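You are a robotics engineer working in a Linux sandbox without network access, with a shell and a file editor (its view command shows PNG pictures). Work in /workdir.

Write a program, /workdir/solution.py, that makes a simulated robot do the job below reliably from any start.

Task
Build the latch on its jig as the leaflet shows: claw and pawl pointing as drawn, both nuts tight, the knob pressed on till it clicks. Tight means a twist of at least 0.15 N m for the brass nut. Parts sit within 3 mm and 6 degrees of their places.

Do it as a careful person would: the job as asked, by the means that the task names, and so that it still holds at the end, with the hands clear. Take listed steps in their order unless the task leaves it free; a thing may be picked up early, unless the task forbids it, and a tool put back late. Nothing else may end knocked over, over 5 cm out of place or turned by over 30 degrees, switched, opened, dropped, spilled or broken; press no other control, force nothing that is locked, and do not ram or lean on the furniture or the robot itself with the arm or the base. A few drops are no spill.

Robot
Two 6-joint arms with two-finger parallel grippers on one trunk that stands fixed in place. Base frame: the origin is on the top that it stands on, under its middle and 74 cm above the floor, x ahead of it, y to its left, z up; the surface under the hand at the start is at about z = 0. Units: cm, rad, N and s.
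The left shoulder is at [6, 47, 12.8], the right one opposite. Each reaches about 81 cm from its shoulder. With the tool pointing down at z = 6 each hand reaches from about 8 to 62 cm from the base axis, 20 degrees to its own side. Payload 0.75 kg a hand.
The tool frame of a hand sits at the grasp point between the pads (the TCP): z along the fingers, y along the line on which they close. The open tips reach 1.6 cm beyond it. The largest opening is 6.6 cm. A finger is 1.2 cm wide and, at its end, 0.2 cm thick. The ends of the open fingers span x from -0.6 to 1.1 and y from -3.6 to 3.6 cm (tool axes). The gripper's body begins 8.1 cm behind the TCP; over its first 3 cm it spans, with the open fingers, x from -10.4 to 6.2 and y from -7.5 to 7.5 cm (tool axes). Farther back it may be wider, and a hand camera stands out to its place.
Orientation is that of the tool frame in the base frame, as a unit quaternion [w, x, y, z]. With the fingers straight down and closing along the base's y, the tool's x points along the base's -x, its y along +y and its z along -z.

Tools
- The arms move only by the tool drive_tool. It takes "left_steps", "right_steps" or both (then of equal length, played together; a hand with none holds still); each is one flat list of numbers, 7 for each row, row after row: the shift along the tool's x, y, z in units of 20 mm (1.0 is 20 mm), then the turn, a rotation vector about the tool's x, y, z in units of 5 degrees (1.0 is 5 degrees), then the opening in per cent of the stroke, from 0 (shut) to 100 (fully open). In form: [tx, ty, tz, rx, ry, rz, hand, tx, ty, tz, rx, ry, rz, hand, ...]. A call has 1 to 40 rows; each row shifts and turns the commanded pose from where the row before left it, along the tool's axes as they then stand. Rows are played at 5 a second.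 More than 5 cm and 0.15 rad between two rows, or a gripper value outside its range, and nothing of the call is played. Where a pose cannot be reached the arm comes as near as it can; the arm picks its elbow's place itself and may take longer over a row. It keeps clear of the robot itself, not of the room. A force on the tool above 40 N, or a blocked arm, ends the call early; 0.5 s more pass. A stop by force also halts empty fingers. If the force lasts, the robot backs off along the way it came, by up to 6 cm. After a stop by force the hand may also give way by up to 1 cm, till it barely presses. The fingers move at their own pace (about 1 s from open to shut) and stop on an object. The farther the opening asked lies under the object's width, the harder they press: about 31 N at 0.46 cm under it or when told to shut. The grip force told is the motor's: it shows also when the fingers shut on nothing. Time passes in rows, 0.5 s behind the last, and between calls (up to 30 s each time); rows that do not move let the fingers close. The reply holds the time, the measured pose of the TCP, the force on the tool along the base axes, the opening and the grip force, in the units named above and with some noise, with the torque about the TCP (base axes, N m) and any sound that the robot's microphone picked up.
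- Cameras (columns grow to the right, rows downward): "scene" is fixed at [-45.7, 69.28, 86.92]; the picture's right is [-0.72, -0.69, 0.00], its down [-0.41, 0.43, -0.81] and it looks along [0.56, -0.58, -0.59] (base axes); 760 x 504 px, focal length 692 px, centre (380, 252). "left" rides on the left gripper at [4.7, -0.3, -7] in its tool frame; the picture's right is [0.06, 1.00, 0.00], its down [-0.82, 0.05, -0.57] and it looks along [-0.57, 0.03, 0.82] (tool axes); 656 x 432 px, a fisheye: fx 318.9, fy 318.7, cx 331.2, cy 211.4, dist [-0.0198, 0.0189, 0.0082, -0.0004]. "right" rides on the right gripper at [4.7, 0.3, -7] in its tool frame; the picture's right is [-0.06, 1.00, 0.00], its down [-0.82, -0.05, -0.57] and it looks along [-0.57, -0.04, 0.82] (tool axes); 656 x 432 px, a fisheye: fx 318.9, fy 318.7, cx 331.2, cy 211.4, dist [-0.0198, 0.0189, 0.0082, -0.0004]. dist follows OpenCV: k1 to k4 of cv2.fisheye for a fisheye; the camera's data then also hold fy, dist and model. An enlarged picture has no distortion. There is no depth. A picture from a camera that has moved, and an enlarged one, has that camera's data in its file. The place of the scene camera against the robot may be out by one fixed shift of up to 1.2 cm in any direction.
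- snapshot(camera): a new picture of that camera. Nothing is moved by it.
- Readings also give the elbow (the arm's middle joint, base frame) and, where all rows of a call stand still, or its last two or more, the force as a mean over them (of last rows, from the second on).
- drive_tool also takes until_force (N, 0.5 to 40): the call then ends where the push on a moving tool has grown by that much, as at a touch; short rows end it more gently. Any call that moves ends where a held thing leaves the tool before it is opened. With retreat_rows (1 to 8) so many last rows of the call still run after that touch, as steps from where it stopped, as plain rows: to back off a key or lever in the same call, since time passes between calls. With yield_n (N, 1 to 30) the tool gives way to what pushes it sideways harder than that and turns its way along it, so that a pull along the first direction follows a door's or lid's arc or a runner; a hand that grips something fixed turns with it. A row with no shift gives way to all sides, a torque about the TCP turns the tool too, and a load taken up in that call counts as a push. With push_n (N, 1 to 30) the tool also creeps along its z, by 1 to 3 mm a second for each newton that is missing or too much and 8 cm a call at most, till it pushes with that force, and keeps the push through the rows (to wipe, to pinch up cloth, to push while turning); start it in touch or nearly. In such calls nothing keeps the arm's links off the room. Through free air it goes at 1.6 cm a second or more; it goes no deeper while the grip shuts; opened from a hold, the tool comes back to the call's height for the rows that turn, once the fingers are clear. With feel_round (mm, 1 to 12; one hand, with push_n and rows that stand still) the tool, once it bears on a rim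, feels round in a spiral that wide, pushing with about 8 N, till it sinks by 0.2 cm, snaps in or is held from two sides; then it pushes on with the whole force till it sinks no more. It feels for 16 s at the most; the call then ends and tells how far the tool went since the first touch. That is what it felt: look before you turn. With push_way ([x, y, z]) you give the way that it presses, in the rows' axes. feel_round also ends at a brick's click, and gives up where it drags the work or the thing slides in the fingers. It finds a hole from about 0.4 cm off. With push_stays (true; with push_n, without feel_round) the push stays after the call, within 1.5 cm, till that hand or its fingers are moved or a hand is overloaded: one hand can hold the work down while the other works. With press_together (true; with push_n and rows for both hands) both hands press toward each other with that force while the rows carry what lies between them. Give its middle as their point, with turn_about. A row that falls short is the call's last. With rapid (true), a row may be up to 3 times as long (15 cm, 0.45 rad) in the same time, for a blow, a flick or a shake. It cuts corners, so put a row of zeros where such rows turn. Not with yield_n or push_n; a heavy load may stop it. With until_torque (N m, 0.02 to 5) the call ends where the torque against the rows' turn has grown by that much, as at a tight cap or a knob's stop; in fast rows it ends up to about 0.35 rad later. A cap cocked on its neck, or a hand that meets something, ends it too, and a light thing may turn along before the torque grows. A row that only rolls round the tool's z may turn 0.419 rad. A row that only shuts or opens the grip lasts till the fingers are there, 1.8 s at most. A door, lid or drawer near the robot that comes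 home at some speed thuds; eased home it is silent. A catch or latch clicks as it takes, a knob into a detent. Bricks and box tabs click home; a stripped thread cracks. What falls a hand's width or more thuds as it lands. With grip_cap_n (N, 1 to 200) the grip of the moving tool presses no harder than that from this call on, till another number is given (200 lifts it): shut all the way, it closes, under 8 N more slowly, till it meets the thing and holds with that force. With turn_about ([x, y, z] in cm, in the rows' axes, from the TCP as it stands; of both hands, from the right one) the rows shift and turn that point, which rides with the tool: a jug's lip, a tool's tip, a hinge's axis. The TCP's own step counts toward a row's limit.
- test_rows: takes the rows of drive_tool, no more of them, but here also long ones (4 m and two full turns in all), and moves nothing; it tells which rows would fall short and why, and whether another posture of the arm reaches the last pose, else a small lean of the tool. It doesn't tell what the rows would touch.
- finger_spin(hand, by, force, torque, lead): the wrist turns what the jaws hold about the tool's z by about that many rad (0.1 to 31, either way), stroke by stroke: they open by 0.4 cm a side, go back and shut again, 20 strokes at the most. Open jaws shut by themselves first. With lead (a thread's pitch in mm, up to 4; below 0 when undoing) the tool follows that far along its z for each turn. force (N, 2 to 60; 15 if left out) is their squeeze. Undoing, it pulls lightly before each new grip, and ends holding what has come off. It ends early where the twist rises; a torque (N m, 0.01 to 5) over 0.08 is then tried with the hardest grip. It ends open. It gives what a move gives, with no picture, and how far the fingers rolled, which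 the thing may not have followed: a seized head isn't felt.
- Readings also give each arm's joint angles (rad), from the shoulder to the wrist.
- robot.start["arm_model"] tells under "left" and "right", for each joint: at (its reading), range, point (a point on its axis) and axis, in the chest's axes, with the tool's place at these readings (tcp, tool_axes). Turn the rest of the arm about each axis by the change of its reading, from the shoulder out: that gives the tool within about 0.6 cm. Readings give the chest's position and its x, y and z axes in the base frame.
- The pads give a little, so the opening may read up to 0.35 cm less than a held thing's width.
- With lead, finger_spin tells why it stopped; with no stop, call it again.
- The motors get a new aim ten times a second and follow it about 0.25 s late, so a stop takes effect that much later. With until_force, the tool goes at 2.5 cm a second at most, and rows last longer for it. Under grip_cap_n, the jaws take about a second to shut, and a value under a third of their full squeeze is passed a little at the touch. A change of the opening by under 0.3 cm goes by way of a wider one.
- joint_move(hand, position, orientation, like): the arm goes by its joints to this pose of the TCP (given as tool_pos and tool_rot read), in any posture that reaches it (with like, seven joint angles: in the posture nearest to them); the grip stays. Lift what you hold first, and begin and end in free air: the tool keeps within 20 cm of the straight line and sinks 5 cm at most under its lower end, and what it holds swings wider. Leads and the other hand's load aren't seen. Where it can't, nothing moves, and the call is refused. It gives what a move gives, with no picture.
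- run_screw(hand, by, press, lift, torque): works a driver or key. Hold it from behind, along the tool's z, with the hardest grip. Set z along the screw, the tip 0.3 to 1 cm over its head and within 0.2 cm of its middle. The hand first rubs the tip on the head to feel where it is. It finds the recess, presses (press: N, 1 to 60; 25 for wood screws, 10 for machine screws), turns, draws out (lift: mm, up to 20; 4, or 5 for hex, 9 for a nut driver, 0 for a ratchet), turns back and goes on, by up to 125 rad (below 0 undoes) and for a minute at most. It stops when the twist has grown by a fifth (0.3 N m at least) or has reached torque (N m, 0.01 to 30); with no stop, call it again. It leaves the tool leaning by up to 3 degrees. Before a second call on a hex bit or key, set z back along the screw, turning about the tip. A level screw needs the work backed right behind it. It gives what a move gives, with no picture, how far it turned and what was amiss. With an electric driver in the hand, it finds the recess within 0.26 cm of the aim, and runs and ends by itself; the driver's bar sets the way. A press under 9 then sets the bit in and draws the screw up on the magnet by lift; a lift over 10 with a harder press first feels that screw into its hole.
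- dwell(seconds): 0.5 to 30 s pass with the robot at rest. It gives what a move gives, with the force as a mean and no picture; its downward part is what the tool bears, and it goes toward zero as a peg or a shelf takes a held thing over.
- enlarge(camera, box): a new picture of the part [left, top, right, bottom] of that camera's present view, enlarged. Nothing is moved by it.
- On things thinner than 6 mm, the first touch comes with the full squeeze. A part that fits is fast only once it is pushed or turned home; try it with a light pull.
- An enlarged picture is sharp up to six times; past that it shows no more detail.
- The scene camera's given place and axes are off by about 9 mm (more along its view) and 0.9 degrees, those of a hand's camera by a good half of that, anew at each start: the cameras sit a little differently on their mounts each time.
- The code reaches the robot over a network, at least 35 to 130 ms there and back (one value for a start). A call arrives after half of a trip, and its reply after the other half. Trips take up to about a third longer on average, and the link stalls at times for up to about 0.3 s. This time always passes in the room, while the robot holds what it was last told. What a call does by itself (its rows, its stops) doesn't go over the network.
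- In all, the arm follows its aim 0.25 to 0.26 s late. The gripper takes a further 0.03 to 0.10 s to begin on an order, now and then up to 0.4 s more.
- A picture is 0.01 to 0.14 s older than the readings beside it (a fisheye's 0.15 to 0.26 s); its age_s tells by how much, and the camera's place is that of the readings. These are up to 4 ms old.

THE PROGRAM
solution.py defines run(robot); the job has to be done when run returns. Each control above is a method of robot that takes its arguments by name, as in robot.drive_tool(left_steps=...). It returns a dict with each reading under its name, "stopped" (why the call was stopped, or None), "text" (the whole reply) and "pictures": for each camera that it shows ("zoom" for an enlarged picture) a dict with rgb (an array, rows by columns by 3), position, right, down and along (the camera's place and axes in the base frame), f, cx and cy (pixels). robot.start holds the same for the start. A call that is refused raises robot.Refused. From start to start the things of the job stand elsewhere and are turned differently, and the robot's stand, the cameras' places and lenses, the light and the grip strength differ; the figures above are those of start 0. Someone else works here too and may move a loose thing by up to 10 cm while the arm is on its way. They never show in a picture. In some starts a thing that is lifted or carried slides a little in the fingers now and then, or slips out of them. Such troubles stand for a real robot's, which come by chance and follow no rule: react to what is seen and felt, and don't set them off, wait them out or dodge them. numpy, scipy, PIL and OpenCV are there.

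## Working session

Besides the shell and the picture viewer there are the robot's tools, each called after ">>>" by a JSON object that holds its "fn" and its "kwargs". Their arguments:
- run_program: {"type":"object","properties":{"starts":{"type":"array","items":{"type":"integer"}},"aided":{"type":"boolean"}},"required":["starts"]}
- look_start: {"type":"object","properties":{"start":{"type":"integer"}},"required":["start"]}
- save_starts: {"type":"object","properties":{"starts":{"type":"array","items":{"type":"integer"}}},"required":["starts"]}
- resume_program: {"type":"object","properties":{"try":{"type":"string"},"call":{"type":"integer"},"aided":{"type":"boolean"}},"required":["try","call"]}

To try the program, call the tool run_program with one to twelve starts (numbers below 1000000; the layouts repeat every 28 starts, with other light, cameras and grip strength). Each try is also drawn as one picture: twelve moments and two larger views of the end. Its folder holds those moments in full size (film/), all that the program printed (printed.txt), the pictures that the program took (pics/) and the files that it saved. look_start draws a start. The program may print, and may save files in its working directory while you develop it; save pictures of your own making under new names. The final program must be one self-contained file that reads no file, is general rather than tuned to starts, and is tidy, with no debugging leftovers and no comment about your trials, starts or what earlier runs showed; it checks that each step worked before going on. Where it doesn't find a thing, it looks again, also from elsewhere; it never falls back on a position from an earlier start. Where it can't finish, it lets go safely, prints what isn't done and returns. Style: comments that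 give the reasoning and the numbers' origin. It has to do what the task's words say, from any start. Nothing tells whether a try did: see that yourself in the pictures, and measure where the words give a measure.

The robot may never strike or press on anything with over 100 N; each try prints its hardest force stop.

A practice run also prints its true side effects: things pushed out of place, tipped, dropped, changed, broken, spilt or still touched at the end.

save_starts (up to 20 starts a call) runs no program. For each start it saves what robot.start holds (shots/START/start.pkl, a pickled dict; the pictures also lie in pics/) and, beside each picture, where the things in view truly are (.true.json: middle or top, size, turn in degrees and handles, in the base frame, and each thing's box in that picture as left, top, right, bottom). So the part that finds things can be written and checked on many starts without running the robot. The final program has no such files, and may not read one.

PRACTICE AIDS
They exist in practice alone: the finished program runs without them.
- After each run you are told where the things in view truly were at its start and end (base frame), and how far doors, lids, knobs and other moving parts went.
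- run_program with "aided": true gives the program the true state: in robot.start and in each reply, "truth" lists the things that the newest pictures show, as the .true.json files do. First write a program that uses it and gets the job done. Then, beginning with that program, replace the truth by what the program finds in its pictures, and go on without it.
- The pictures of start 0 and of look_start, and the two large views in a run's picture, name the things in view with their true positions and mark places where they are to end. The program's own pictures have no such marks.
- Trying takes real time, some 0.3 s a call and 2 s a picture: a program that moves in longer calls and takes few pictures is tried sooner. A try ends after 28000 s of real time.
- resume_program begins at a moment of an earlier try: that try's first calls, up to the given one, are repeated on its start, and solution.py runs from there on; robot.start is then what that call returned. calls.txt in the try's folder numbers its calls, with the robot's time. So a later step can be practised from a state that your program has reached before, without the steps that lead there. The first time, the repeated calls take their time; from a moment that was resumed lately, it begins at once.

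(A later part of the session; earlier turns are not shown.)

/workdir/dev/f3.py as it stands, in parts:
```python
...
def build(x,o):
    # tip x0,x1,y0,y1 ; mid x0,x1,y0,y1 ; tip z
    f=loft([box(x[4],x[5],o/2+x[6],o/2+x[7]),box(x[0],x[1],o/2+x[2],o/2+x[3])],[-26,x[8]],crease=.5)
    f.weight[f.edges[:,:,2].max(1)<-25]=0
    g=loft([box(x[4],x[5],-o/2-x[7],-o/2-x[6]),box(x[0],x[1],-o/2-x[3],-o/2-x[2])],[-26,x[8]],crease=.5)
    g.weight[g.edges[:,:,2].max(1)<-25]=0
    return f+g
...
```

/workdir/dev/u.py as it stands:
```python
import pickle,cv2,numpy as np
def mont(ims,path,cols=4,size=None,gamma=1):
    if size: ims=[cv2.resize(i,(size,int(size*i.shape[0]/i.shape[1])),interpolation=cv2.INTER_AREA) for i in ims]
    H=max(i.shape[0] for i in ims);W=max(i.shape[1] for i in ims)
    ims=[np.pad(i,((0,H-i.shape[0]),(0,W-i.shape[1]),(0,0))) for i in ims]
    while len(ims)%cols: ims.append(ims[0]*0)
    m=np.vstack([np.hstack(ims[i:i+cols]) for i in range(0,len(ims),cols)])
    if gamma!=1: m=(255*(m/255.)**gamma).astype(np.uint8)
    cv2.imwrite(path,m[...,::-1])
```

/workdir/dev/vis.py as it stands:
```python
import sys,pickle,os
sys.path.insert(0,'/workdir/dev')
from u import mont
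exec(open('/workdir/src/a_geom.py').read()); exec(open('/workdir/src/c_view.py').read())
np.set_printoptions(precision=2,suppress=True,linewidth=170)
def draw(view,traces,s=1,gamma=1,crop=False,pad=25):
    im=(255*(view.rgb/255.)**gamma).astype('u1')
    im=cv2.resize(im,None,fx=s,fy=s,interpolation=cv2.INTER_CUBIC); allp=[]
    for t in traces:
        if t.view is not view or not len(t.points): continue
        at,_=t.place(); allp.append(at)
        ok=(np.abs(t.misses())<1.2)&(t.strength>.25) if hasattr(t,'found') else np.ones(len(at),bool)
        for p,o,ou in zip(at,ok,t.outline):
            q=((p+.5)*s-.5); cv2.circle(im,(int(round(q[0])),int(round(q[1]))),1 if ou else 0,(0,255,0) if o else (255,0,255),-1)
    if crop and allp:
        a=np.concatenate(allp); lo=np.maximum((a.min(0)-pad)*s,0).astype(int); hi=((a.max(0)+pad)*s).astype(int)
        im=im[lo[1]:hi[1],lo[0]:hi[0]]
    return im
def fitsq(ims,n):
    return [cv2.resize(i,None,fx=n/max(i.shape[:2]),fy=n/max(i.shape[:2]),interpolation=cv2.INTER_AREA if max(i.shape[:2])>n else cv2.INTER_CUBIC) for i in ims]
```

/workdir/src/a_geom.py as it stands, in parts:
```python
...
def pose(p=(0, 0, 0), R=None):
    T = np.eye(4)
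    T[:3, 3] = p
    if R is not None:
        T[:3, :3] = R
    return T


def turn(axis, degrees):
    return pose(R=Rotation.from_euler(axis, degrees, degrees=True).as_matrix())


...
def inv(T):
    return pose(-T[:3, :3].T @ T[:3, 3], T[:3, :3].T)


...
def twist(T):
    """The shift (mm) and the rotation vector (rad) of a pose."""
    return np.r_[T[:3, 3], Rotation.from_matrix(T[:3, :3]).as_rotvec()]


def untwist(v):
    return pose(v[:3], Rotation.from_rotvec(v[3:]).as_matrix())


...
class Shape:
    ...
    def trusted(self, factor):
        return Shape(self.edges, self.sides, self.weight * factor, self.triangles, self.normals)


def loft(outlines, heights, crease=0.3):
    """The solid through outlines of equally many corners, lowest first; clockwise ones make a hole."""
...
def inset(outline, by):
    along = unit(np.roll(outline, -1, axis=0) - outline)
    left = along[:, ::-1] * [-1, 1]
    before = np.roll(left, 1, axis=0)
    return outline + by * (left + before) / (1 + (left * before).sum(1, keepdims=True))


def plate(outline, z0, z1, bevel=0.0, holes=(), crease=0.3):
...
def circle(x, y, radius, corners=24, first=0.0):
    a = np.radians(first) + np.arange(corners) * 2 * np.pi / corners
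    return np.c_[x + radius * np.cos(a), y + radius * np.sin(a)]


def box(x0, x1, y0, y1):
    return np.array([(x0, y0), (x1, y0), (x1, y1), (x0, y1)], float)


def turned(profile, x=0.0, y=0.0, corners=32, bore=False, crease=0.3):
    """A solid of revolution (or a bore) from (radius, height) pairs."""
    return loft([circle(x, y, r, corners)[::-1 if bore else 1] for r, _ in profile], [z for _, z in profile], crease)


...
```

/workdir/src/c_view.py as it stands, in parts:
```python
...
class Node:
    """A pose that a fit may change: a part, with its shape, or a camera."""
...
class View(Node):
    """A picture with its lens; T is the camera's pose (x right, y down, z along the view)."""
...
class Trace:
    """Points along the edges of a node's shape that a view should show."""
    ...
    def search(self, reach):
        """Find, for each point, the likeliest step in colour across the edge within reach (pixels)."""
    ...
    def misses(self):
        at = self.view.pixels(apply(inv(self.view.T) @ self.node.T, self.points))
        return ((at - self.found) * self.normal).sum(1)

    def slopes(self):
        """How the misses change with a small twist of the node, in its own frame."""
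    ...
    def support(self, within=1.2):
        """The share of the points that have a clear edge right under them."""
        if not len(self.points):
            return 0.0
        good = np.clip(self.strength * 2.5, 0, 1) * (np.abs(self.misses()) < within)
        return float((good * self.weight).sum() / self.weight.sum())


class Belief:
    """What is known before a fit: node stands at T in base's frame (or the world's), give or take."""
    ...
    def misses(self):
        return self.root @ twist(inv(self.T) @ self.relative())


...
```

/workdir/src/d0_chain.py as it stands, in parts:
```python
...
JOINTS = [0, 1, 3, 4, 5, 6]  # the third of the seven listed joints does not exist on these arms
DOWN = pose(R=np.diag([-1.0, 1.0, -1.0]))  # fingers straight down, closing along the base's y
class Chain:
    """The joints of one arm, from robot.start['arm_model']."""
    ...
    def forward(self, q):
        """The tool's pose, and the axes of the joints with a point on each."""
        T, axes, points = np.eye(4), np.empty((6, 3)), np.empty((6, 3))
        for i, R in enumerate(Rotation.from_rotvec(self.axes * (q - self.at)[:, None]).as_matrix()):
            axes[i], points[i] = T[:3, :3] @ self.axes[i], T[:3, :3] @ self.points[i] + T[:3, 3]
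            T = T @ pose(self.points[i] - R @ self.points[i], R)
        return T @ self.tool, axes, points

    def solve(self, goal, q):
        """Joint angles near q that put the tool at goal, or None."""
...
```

View /workdir/view/cal9.png

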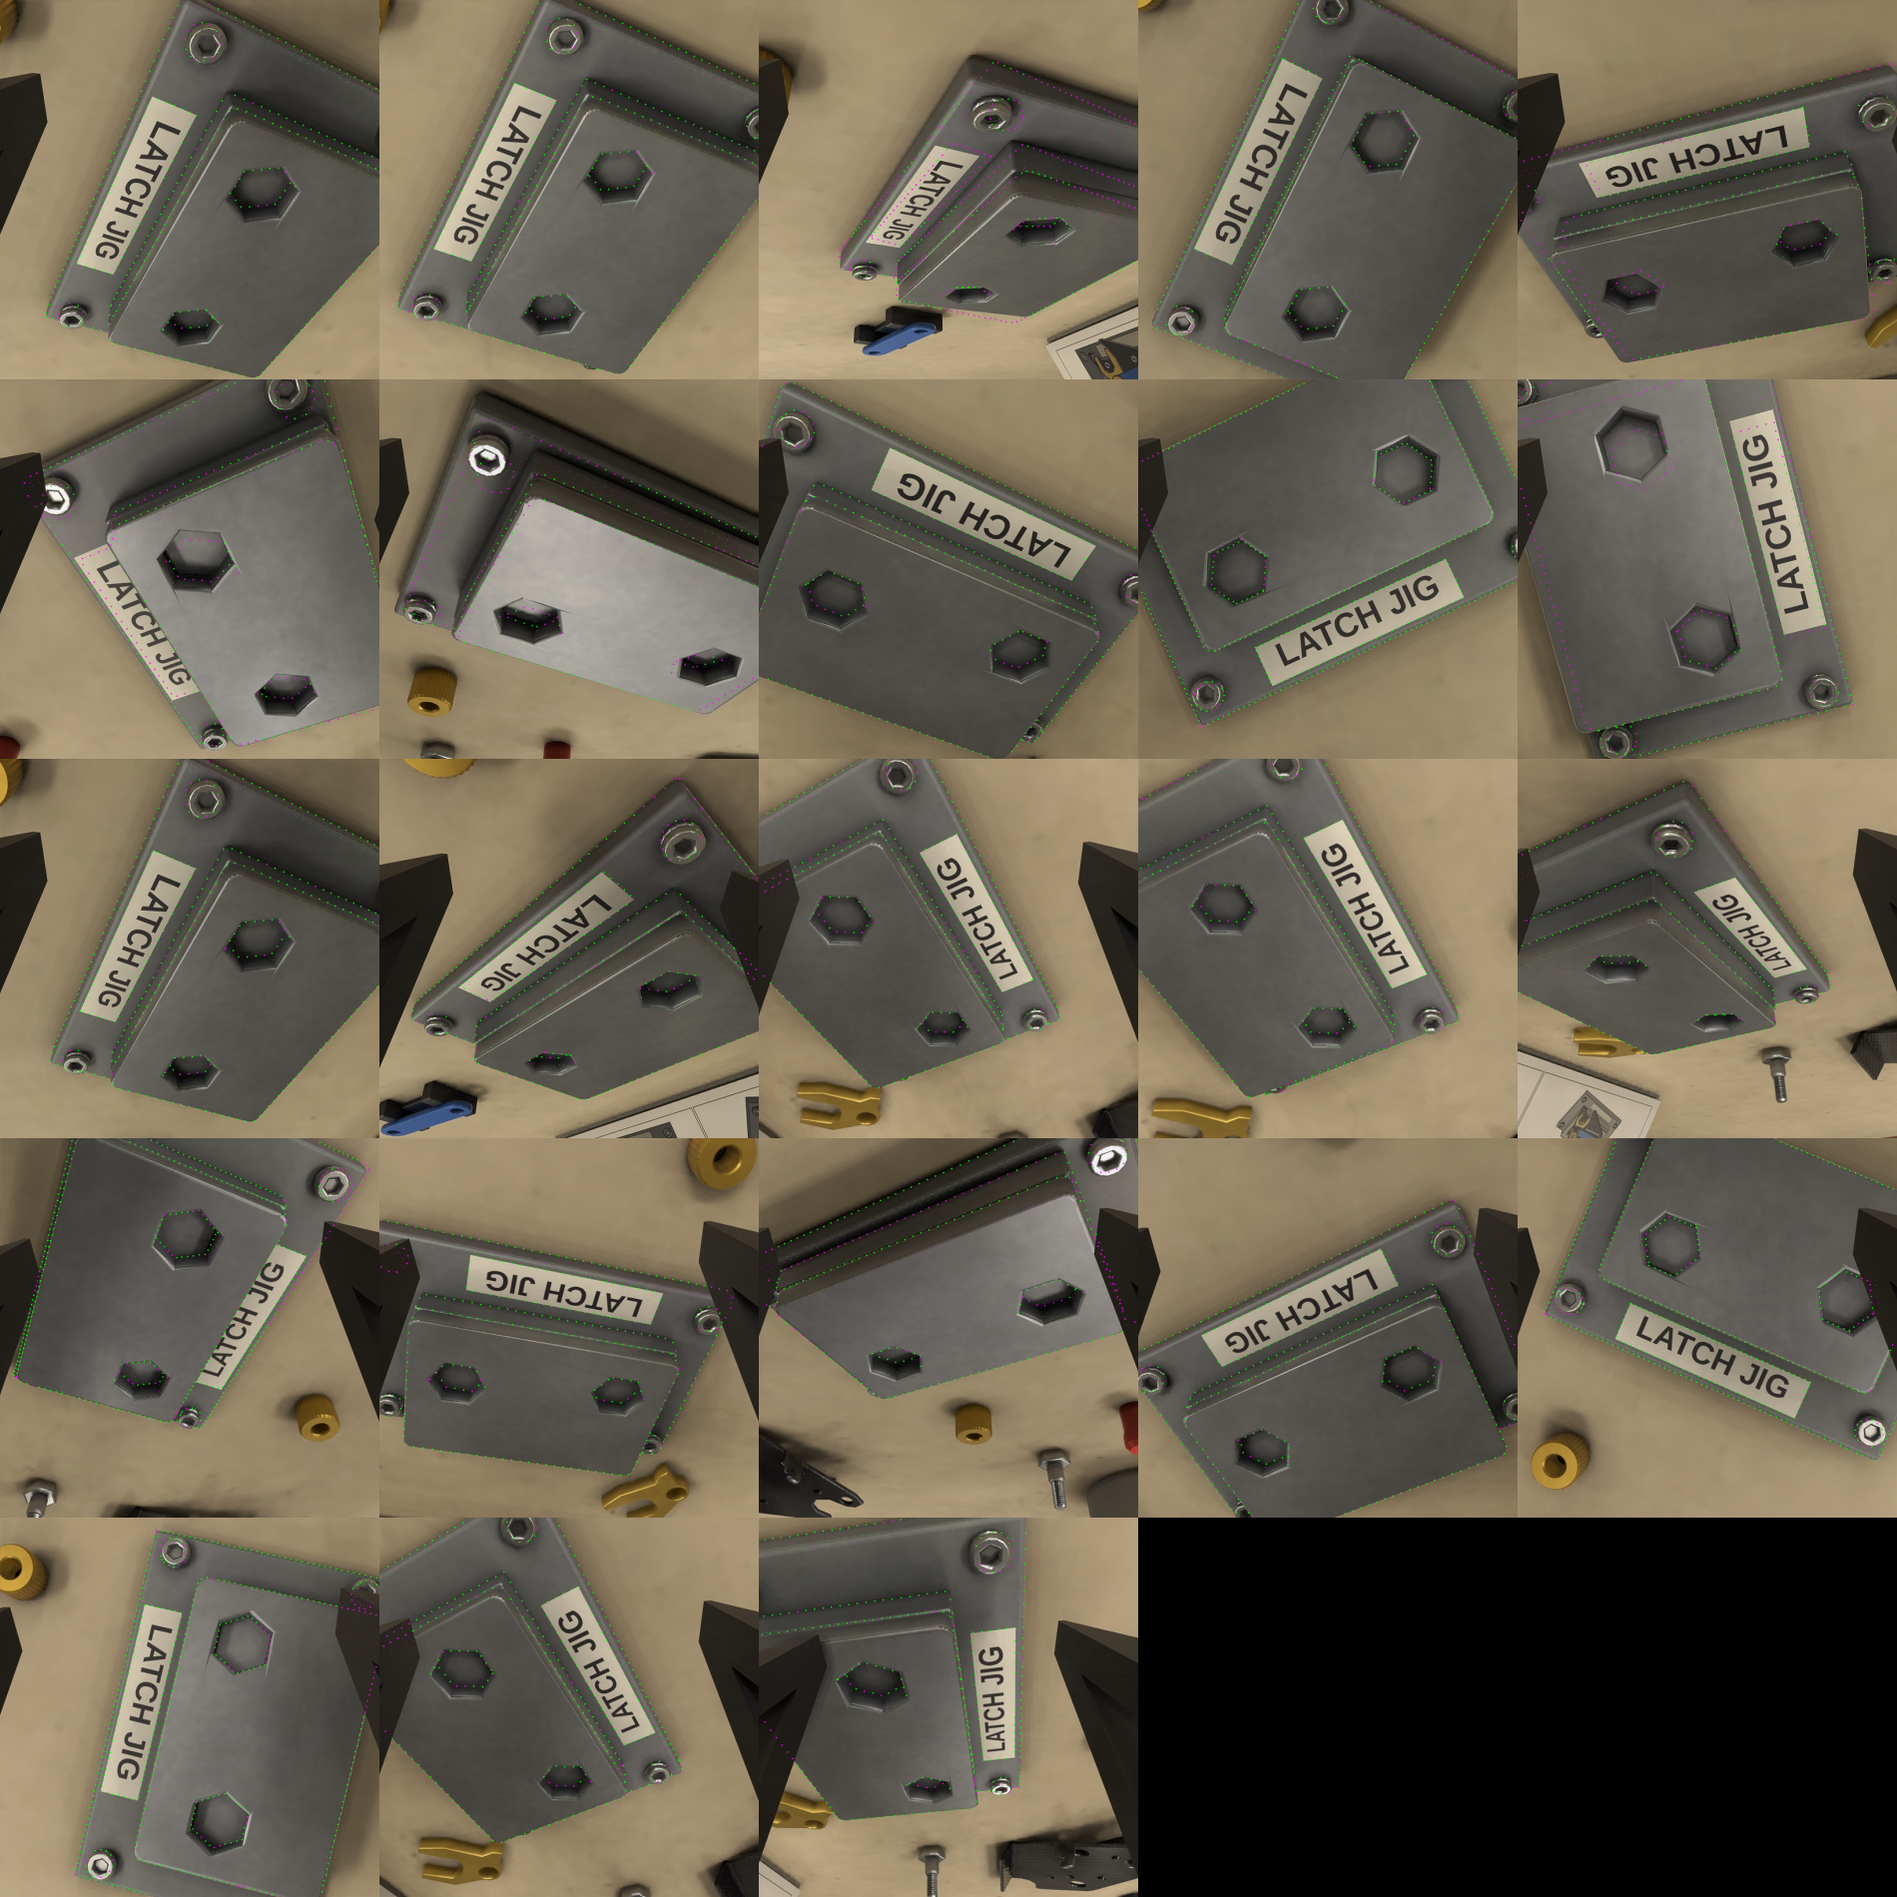

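```bash
cd /workdir; cat > dev/ba5.py <<'E'
from vis import *
from scipy.optimize import least_squares
exec(open('src/b_shapes.py').read()); exec(open('src/d0_chain.py').read())
def ba2(build,P,sig,views,poses,prior=(1,.4),reaches=(6,6,4,4,3,3,2.5,2.5),show=None):
    keys=list(P); shp=[np.shape(P[k]) for k in keys]
    x0=np.concatenate([np.ravel(P[k]) for k in keys]).astype(float)
    s=np.concatenate([np.ravel(np.broadcast_to(sig.get(k,1.),sh)) for k,sh in zip(keys,shp)]).astype(float)
    def un(x):
        o={};i=0
        for k,sh in zip(keys,shp):
            n=int(np.prod(sh)); o[k]=x[i:i+n].reshape(sh) if sh else x[i]; i+=n
        return o
    x=x0.copy(); nodes=[Node(T) for T in poses]; n0=len(x)
    for r in reaches:
        shape=build(**un(x)); dE=np.array([(build(**un(x+1e-3*e)).edges-shape.edges)/1e-3 for e in np.eye(n0)])
        N=n0+6*len(views); H=np.zeros((N,N)); g=np.zeros(N); traces=[]; sc=max(.4*r,.8)
        for j,(v,n) in enumerate(zip(views,nodes)):
            n.shape=shape; t=Trace(v,n,spacing=4,most=1500); t.search(r); traces.append(t); v.blurred={}
            m=t.misses(); S=t.slopes(); d=dE[:,t.index,0]*(1-t.part[:,None])+dE[:,t.index,1]*t.part[:,None]
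            J=np.c_[(d*S[None,:,:3]).sum(2).T,S]; idx=np.r_[np.arange(n0),n0+6*j+np.arange(6)]
            w=t.weight*t.strength/(1+(m/sc)**2)**2/(2*sc)**2
            H[np.ix_(idx,idx)]+=J.T@(J*w[:,None]); g[idx]+=J.T@(m*w)
            b=Belief(n,*prior,T=poses[j]); k=slice(n0+6*j,n0+6*j+6); H[k,k]+=b.root.T@b.root; g[k]+=b.root.T@b.misses()
        H[np.arange(n0),np.arange(n0)]+=1/s**2; g[:n0]+=(x-x0)/s**2
        C=np.linalg.inv(H); d=-C@g; x+=d[:n0]
        for j,n in enumerate(nodes): n.T=n.T@untwist(d[n0+6*j:n0+6*j+6])
    print('support',np.percentile([t.support() for t in traces],[10,50,90]))
    o=un(x); e=un(np.sqrt(np.diag(C))[:n0])
    for k in keys: print(k,np.round(o[k],2).tolist(),'+-%.2f'%np.max(e[k]))
    D=np.array([twist(inv(T)@n.T) for T,n in zip(poses,nodes)])*[1,1,1,57.3,57.3,57.3]; print('mean',D.mean(0),'sd',D.std(0))
    if show: mont(fitsq([draw(views[i],traces,2,.6,True) for i in show],900),'view/a.png',2)
    return o
if __name__=='__main__':
    out=pickle.load(open('dev/cal_fit.pkl','rb')); views=[]; poses=[]
    for s in (0,3,4,9,11):
        st,J,log,fine=pickle.load(open(f'runs/008_start{s}/cal.pkl','rb')); Z=[e for e in log if e[0]=='jig']
        for h in('left','right'):
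            A=[(d,z) for d,z in zip(out[s],Z) if d[0]==h]; D=[d for d,z in A if d[4]>.755]
            if len(D)<6: continue
            K=Chain(st,h); J0=D[0][2]@D[0][1]; q=lambda d: np.array(d[3][h+'_joint angles'])[JOINTS]
            W=[np.linalg.cholesky(np.linalg.inv(d[5]+np.diag([.1,.1,.1,.001,.001,.001])**2)).T for d in D]
            sig=np.r_[[50]*3,[.2]*3,[.01,.01,.01,.04,.04,.04],[6]*3,[.007]*3]
            def cam(x,d): return inv(J0@untwist(x[:6]))@K.forward(q(d)+x[6:12])[0]@inv(K.forward(q(d))[0])@d[2]@untwist(x[12:18])
            def res(x): return np.r_[np.concatenate([w@twist(cam(x,d)@d[1]) for d,w in zip(D,W)]),x/sig]
            x=least_squares(res,np.zeros(18),x_scale=sig,loss='soft_l1').x
            for d,z in A: views.append(View(z[2],cam(x,d))); poses.append(np.eye(4))
    def rr(x0,x1,y0,y1,r): return np.concatenate([circle(x,y,r,12,a)[:4] for x,y,a in ((x1-r,y0+r,-90),(x1-r,y1-r,0),(x0+r,y1-r,90),(x0+r,y0+r,180))])
    def jig(base,bh,bb,top,tr,H,h1,tb,mid,mb,piv,R,ch,lab,sc,sr,sh,z0):
        s=plate(box(*base),z0,bh,bb); s.weight[s.edges[:,:,2].max(1)<3]*=.3
        s+=plate(box(*mid),bh,h1,mb).trusted(.4)
        o=rr(*top,tr); s+=loft([o,o,inset(o,tb)],[h1,H-tb,H],.5)
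        for k in(-1,1): s+=loft([circle(k*piv[0],k*piv[1],r,6)[::-1] for r in(R,R,R+ch*1.155)],[h1,H-ch,H],.5)
        s+=plate(box(*lab),bh,bh+.01,0,crease=1)
        for x in sc[:2]:
            for y in sc[2:]: s+=turned([(sr,bh),(sr,sh-.6),(sr-.6,sh)],x,y,16).trusted(.3)
        return s
    P=dict(base=(-74.8,74.8,-49.7,49.7),bh=10.6,bb=1.1,top=(-54.9,54.9,-25.4,46),tr=3.6,H=30.6,h1=22,tb=.6,mid=(-54.9,54.9,-25.4,46),mb=.5,piv=(33.95,3.5),R=11.4,ch=.7,lab=(-43.1,37.25,-46.85,-30.8),sc=(-66.15,66.15,-40.05,40.05),sr=5.2,sh=15.4,z0=0)
    print(len(views)); ba2(jig,P,dict(),views,poses,(.5,.15),(9,6,6,4,4,3,3,2.5,2.5),show=(45,52,58,62))
E
time python3 dev/ba5.py
```

```text
86
support [0.81 0.88 0.92]
base [-74.71, 74.71, -49.19, 49.9] +-0.04
bh 10.74 +-0.09
bb 0.86 +-0.02
top [-54.98, 54.86, -25.33, 46.14] +-0.03
tr 3.72 +-0.06
H 30.34 +-0.08
h1 21.96 +-0.09
tb 0.03 +-0.01
mid [-54.9, 54.96, -25.48, 46.18] +-0.06
mb 0.02 +-0.02
piv [34.1, 3.5] +-0.02
R 11.75 +-0.01
ch 0.08 +-0.02
lab [-43.15, 37.16, -46.78, -30.69] +-0.03
sc [-66.25, 66.08, -39.63, 40.25] +-0.06
sr 5.17 +-0.02
sh 15.37 +-0.11
z0 -0.22 +-0.11
mean [ 0.08 -0.09 -0.    0.   -0.01  0.02] sd [0.15 0.16 0.2  0.08 0.05 0.03]
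real	1m5.588s
user	1m40.684s
sys	0m0.881s
```

View /workdir/view/a.png

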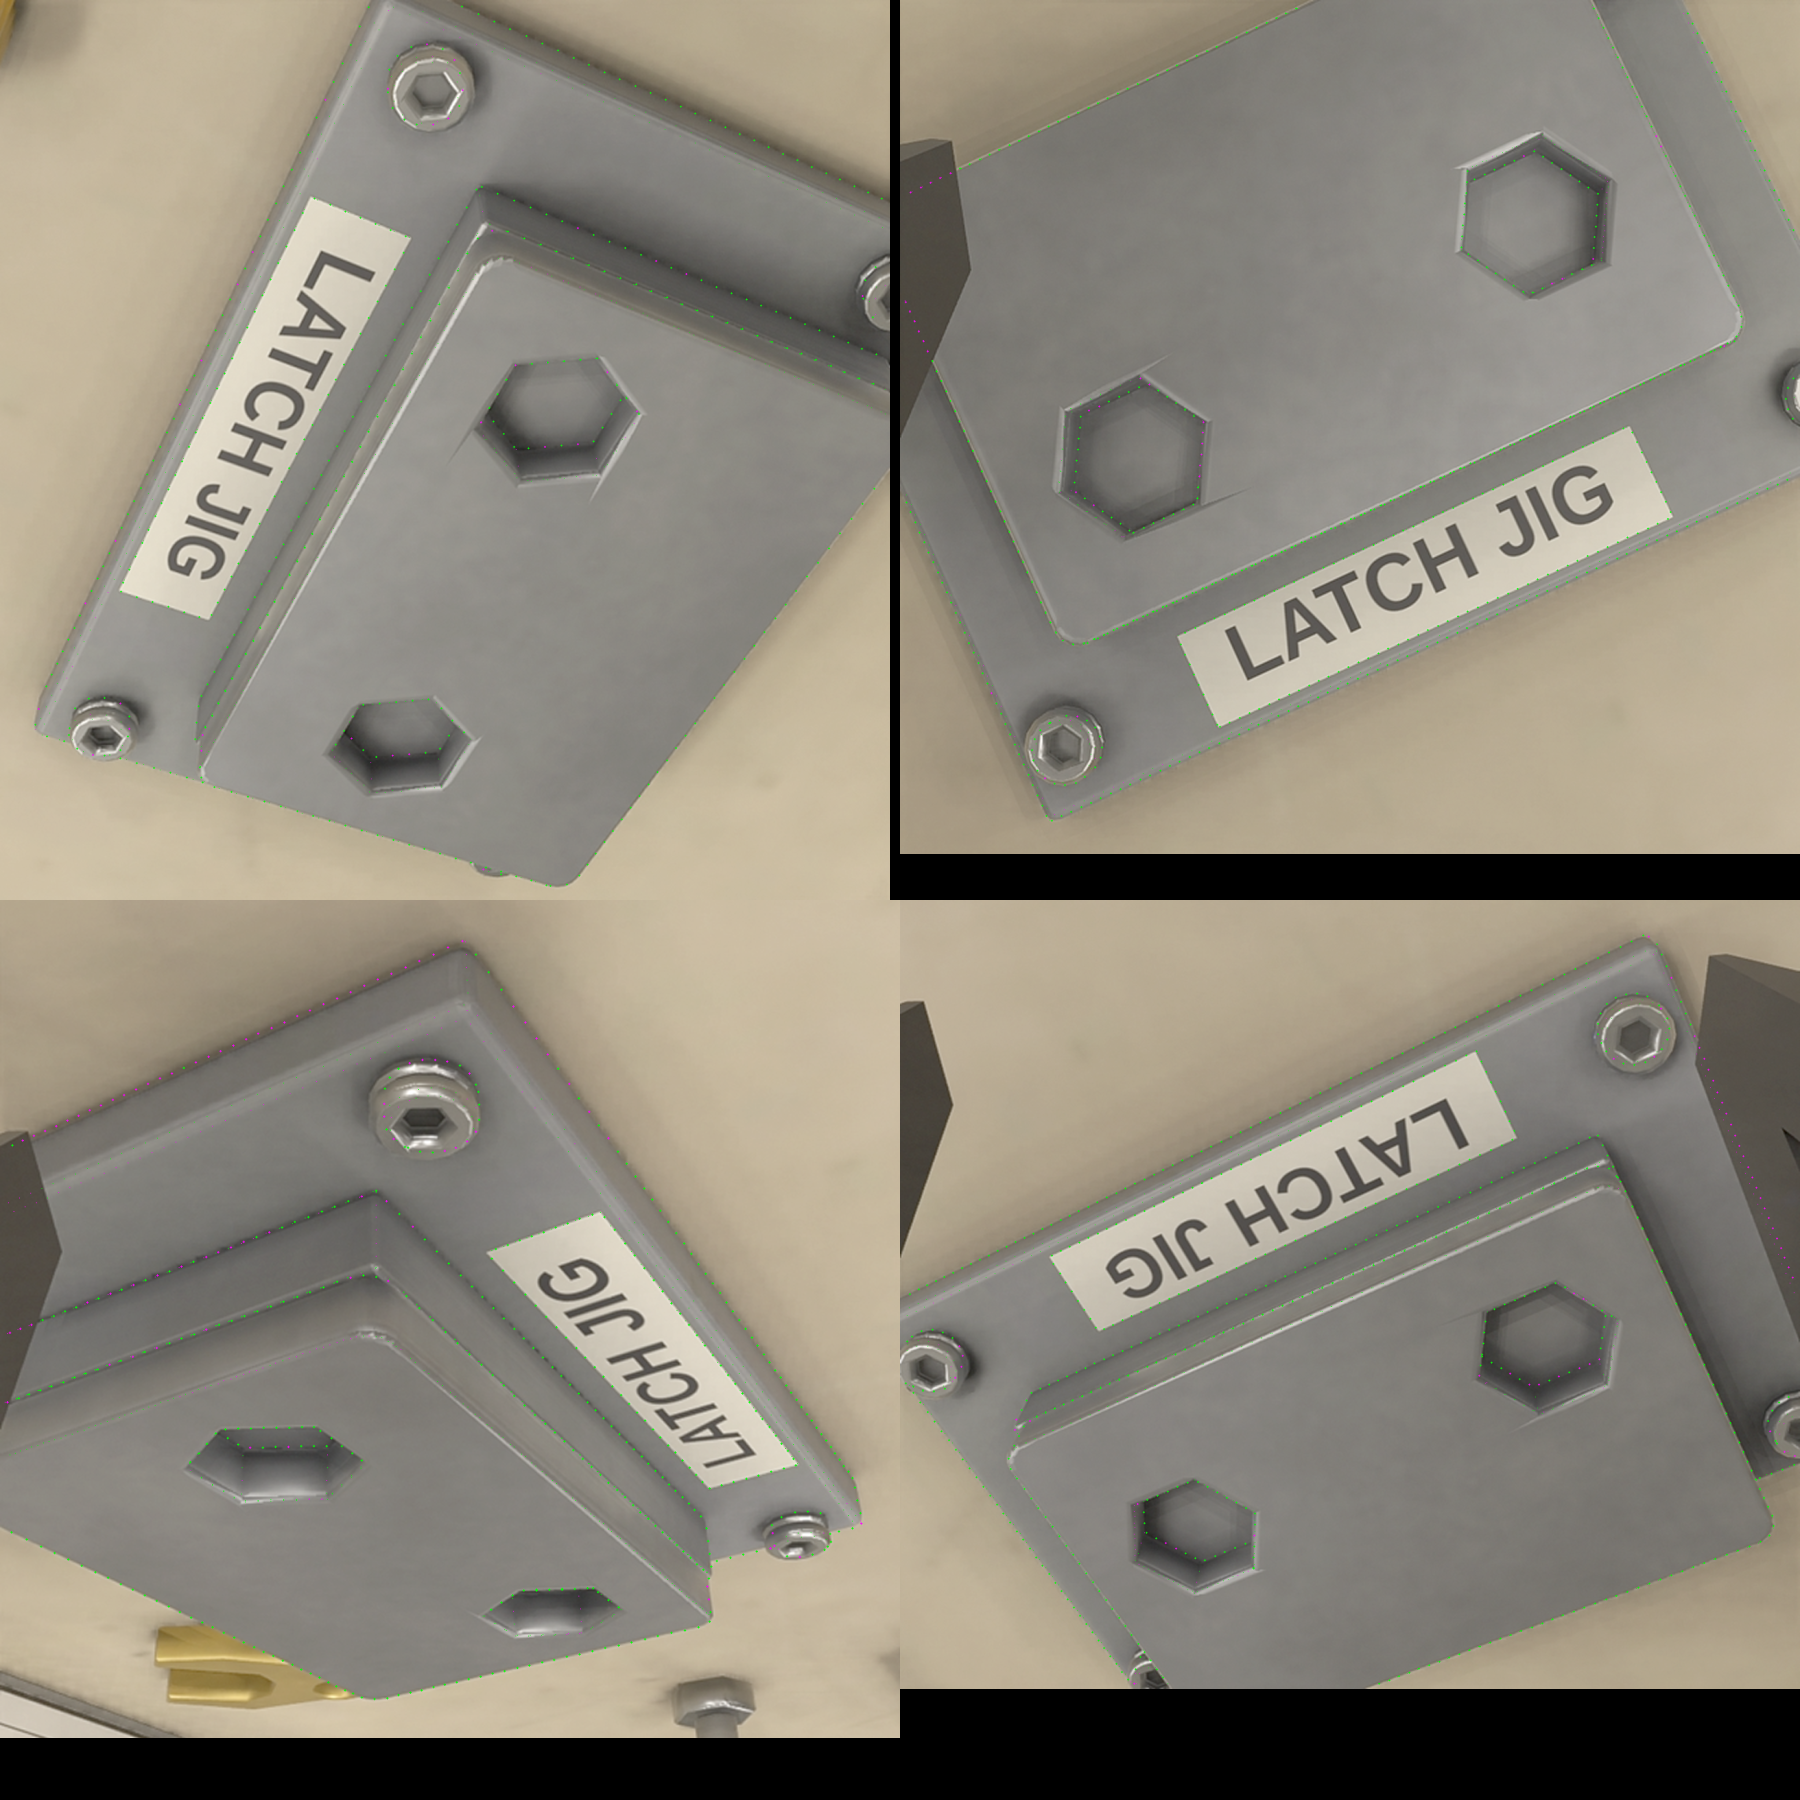

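```bash
cd /workdir; cat > dev/exp3.py <<'E'
import pickle
def rd(r,h):
    w,x,y,z=r[h+'_tool_rot']; return pose(np.array(r[h+'_tool_pos'])*10,Rotation.from_quat([x,y,z,w]).as_matrix())
def run(robot):
    H=('left','right'); K={h:Chain(robot.start,h) for h in H}; c={}; log=[]
    rng=np.random.default_rng(int(abs(robot.start['left_tool_pos'][0]*100)))
    for h in H:
        s=1 if h=='right' else -1; r=rng.uniform(380,560); az=np.radians(10)*s
        r=min(r,400) if False else r
        T=pose(K[h].shoulder*[1,1,0]+[r*np.cos(az+.9*s)*.0+0,0,0])
        a=s*np.radians(-8)
        T=pose(K[h].shoulder*[1,1,0]+[r*np.cos(a),r*np.sin(a),110])@turn('z',np.degrees(a)+rng.uniform(-60,60))@DOWN
        c[h]=K[h].solve(T,np.array([0,.2,1.3,0,1.6,0.]))
        x,y,z,w=Rotation.from_matrix(T[:3,:3]).as_quat()
        robot.joint_move(hand=h,position=(T[:3,3]/10).tolist(),orientation=[float(v) for v in(w,x,y,z)],like=[float(v) for v in np.insert(c[h],2,0)])
    def go(tag,ds):
        kw={}
        for h in H:
            rows=[]
            for d in ds:
                n=c[h]+np.array(d)/1000; t=twist(inv(K[h].forward(c[h])[0])@K[h].forward(n)[0]); c[h]=n
                rows+=list(t[:3]/20)+list(np.degrees(t[3:])/5)+[100]
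            kw[h+'_steps']=[float(v) for v in rows]
        r=robot.drive_tool(**kw)
        for h in H: log.append((tag,h,c[h].copy(),np.array(r[h+'_joint angles'])[JOINTS],rd(r,h),r[h+'_wrist_force'],r['clock'],r['stopped']))
    E=np.eye(6); Z=np.zeros(6)
    go('init',[Z]*3)
    for j,st in enumerate((1,3,2.5,1.5,1.5,1.5)):
        for sg in(1,-1,-1,1):
            for k in range(9): go(('ramp',j),[E[j]*st*sg])
    D=np.array([12,-50,-35,25,30,25.])
    for k in range(6): go('uni',[D,Z,-D/2,-D/2])
    for k in range(6): go('uni1',[D,Z,-D])
    for k in range(6): go('unislow',[D,Z]+[-D/6]*6)
    A=np.array([7,30,20,14,14,14.])
    for k in range(6):
        amp=[(-1)**i*(1-i/10) for i in range(11)]; go('dith',[A*(b-a) for a,b in zip([0]+amp[:-1],amp)])
    for k in range(4):
        for i in range(3): go('sh',[E[1]*12])
        go('shup',[-E[1]*60,Z,E[1]*24])
    pickle.dump((robot.start['arm_model'],robot.start['chest position'],log),open('j.pkl','wb'))
E
cat src/a_geom.py src/b_shapes.py src/c_view.py src/d0_chain.py dev/exp3.py > solution.py; python3 -c "
import pickle
d=pickle.load(open('shots/0/start.pkl','rb'));print({k:v for k,v in d['pictures']['left'].items() if k!='rgb'})"
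```

```text
{'position': array([29.98,  6.18, 28.87]), 'right': array([-0.0578,  0.9983,  0.0123]), 'down': array([0.8212, 0.0405, 0.5692]), 'along': array([ 0.5677,  0.0431, -0.8221]), 'f': 318.9, 'cx': 331.2, 'cy': 211.4, 'fy': 318.7, 'dist': array([-0.0198,  0.0189,  0.0082, -0.0004]), 'model': 'fisheye', 'age_s': 0.187}
```

>>> {"fn": "run_program", "kwargs": {"starts": [0,3,4], "aided": true}}

```text
start 0: the program ran to its end; ended at 239 s after 259 calls; force stops 0; side effects: none; picture: runs/009_start0/film.png
truly, at the start (base frame, cm): latch bracket middle [25.8, 19.0, 1.1], turned 108.0 degrees; pivot bolt middle [5.5, -15.6, 1.8], turned -75.0 degrees; pivot bolt middle [22.3, -0.7, 1.8], turned -101.0 degrees; forked claw middle [45.8, -20.4, 0.4], turned 140.0 degrees; latch pawl middle [55.2, -42.1, 1.0], turned 31.0 degrees; cover strap middle [39.3, -32.3, 1.4], turned -122.0 degrees; brass nut middle [30.5, -19.6, 0.8], turned -53.0 degrees; brass nut middle [11.7, -6.0, 0.8], turned 22.0 degrees; release knob middle [30.5, 6.9, 1.3], turned 43.0 degrees; bracket rest middle [38.0, 20.0, 0.6], turned -90.0 degrees; strap rest middle [39.3, -32.3, 0.6], turned -122.0 degrees; leaflet middle [61.7, -8.9, 13.3], turned -90.0 degrees
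truly, at the end (base frame, cm): latch bracket middle [25.8, 19.0, 1.1], turned 108.0 degrees; pivot bolt middle [5.5, -15.6, 1.8], turned -75.0 degrees; pivot bolt middle [22.3, -0.7, 1.8], turned -101.0 degrees; forked claw middle [45.8, -20.4, 0.4], turned 140.0 degrees; latch pawl middle [55.2, -42.1, 1.0], turned 31.0 degrees; cover strap middle [39.3, -32.3, 1.4], turned -122.0 degrees; brass nut middle [30.5, -19.6, 0.8], turned -53.0 degrees; brass nut middle [11.7, -6.0, 0.8], turned 22.0 degrees; release knob middle [30.5, 6.9, 1.3], turned 43.0 degrees; strap rest middle [39.3, -32.3, 0.6], turned -122.0 degrees; bracket rest middle [38.0, 20.0, 0.6], turned -90.0 degrees

start 3: the program ran to its end; ended at 247 s after 259 calls; force stops 1, the hardest at 40 N; side effects: none; picture: runs/009_start3/film.png
truly, at the start (base frame, cm): latch bracket middle [15.6, 1.7, 1.4], turned -52.0 degrees; pivot bolt middle [20.7, -26.0, 1.8], turned -74.0 degrees; pivot bolt middle [42.1, -22.7, 1.8], turned -16.0 degrees; forked claw middle [16.6, -36.9, 0.4], turned -96.0 degrees; latch pawl middle [27.7, -34.6, 1.0], turned 99.0 degrees; cover strap middle [38.9, -31.7, 1.4], turned -73.0 degrees; brass nut middle [31.9, 9.6, 0.8], turned 32.0 degrees; brass nut middle [47.9, -36.0, 0.8], turned -68.0 degrees; release knob middle [26.9, -26.7, 1.3], turned -166.0 degrees; bracket rest middle [23.7, 5.9, 0.6], turned -78.0 degrees; strap rest middle [38.9, -31.7, 0.6], turned -73.0 degrees; leaflet middle [57.1, -9.4, 13.3], turned -88.0 degrees
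truly, at the end (base frame, cm): latch bracket middle [15.6, 1.7, 1.4], turned -52.0 degrees; pivot bolt middle [20.7, -26.0, 1.8], turned -74.0 degrees; pivot bolt middle [42.1, -22.7, 1.8], turned -16.0 degrees; forked claw middle [16.6, -36.9, 0.4], turned -96.0 degrees; latch pawl middle [27.7, -34.6, 1.0], turned 99.0 degrees; cover strap middle [38.9, -31.7, 1.4], turned -73.0 degrees; brass nut middle [31.9, 9.6, 0.8], turned 32.0 degrees; brass nut middle [47.9, -36.0, 0.8], turned -68.0 degrees; release knob middle [26.9, -26.7, 1.3], turned -166.0 degrees; strap rest middle [38.9, -31.7, 0.6], turned -73.0 degrees

start 4: the program ran to its end; ended at 230 s after 259 calls; force stops 0; side effects: none; picture: runs/009_start4/film.png
truly, at the start (base frame, cm): latch bracket middle [35.3, 29.9, 2.3], turned 170.0 degrees; pivot bolt middle [35.7, -13.7, 1.8], turned -112.0 degrees; pivot bolt middle [36.8, 14.4, 1.8], turned 59.0 degrees; forked claw middle [47.7, -32.6, 0.4], turned 172.0 degrees; latch pawl middle [36.1, -41.4, 1.0], turned 138.0 degrees; cover strap middle [32.3, -30.8, 1.4], turned -67.0 degrees; brass nut middle [10.1, 9.7, 0.8], turned -78.0 degrees; brass nut middle [45.3, -17.6, 0.8], turned 67.0 degrees; release knob middle [43.5, 8.7, 1.3], turned 101.0 degrees; bracket rest middle [32.5, 30.1, 0.6], turned -108.0 degrees; strap rest middle [32.3, -30.8, 0.6], turned -67.0 degrees; leaflet middle [62.4, -2.0, 13.3], turned -90.0 degrees
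truly, at the end (base frame, cm): latch bracket middle [35.3, 29.9, 2.3], turned 170.0 degrees; pivot bolt middle [35.7, -13.7, 1.8], turned -112.0 degrees; pivot bolt middle [36.8, 14.4, 1.8], turned 59.0 degrees; forked claw middle [47.7, -32.6, 0.4], turned 172.0 degrees; latch pawl middle [36.1, -41.4, 1.0], turned 138.0 degrees; cover strap middle [32.3, -30.8, 1.4], turned -67.0 degrees; brass nut middle [10.1, 9.7, 0.8], turned -78.0 degrees; brass nut middle [45.3, -17.6, 0.8], turned 67.0 degrees; release knob middle [43.5, 8.7, 1.3], turned 101.0 degrees; bracket rest middle [32.5, 30.1, 0.6], turned -108.0 degrees; strap rest middle [32.3, -30.8, 0.6], turned -67.0 degrees
```

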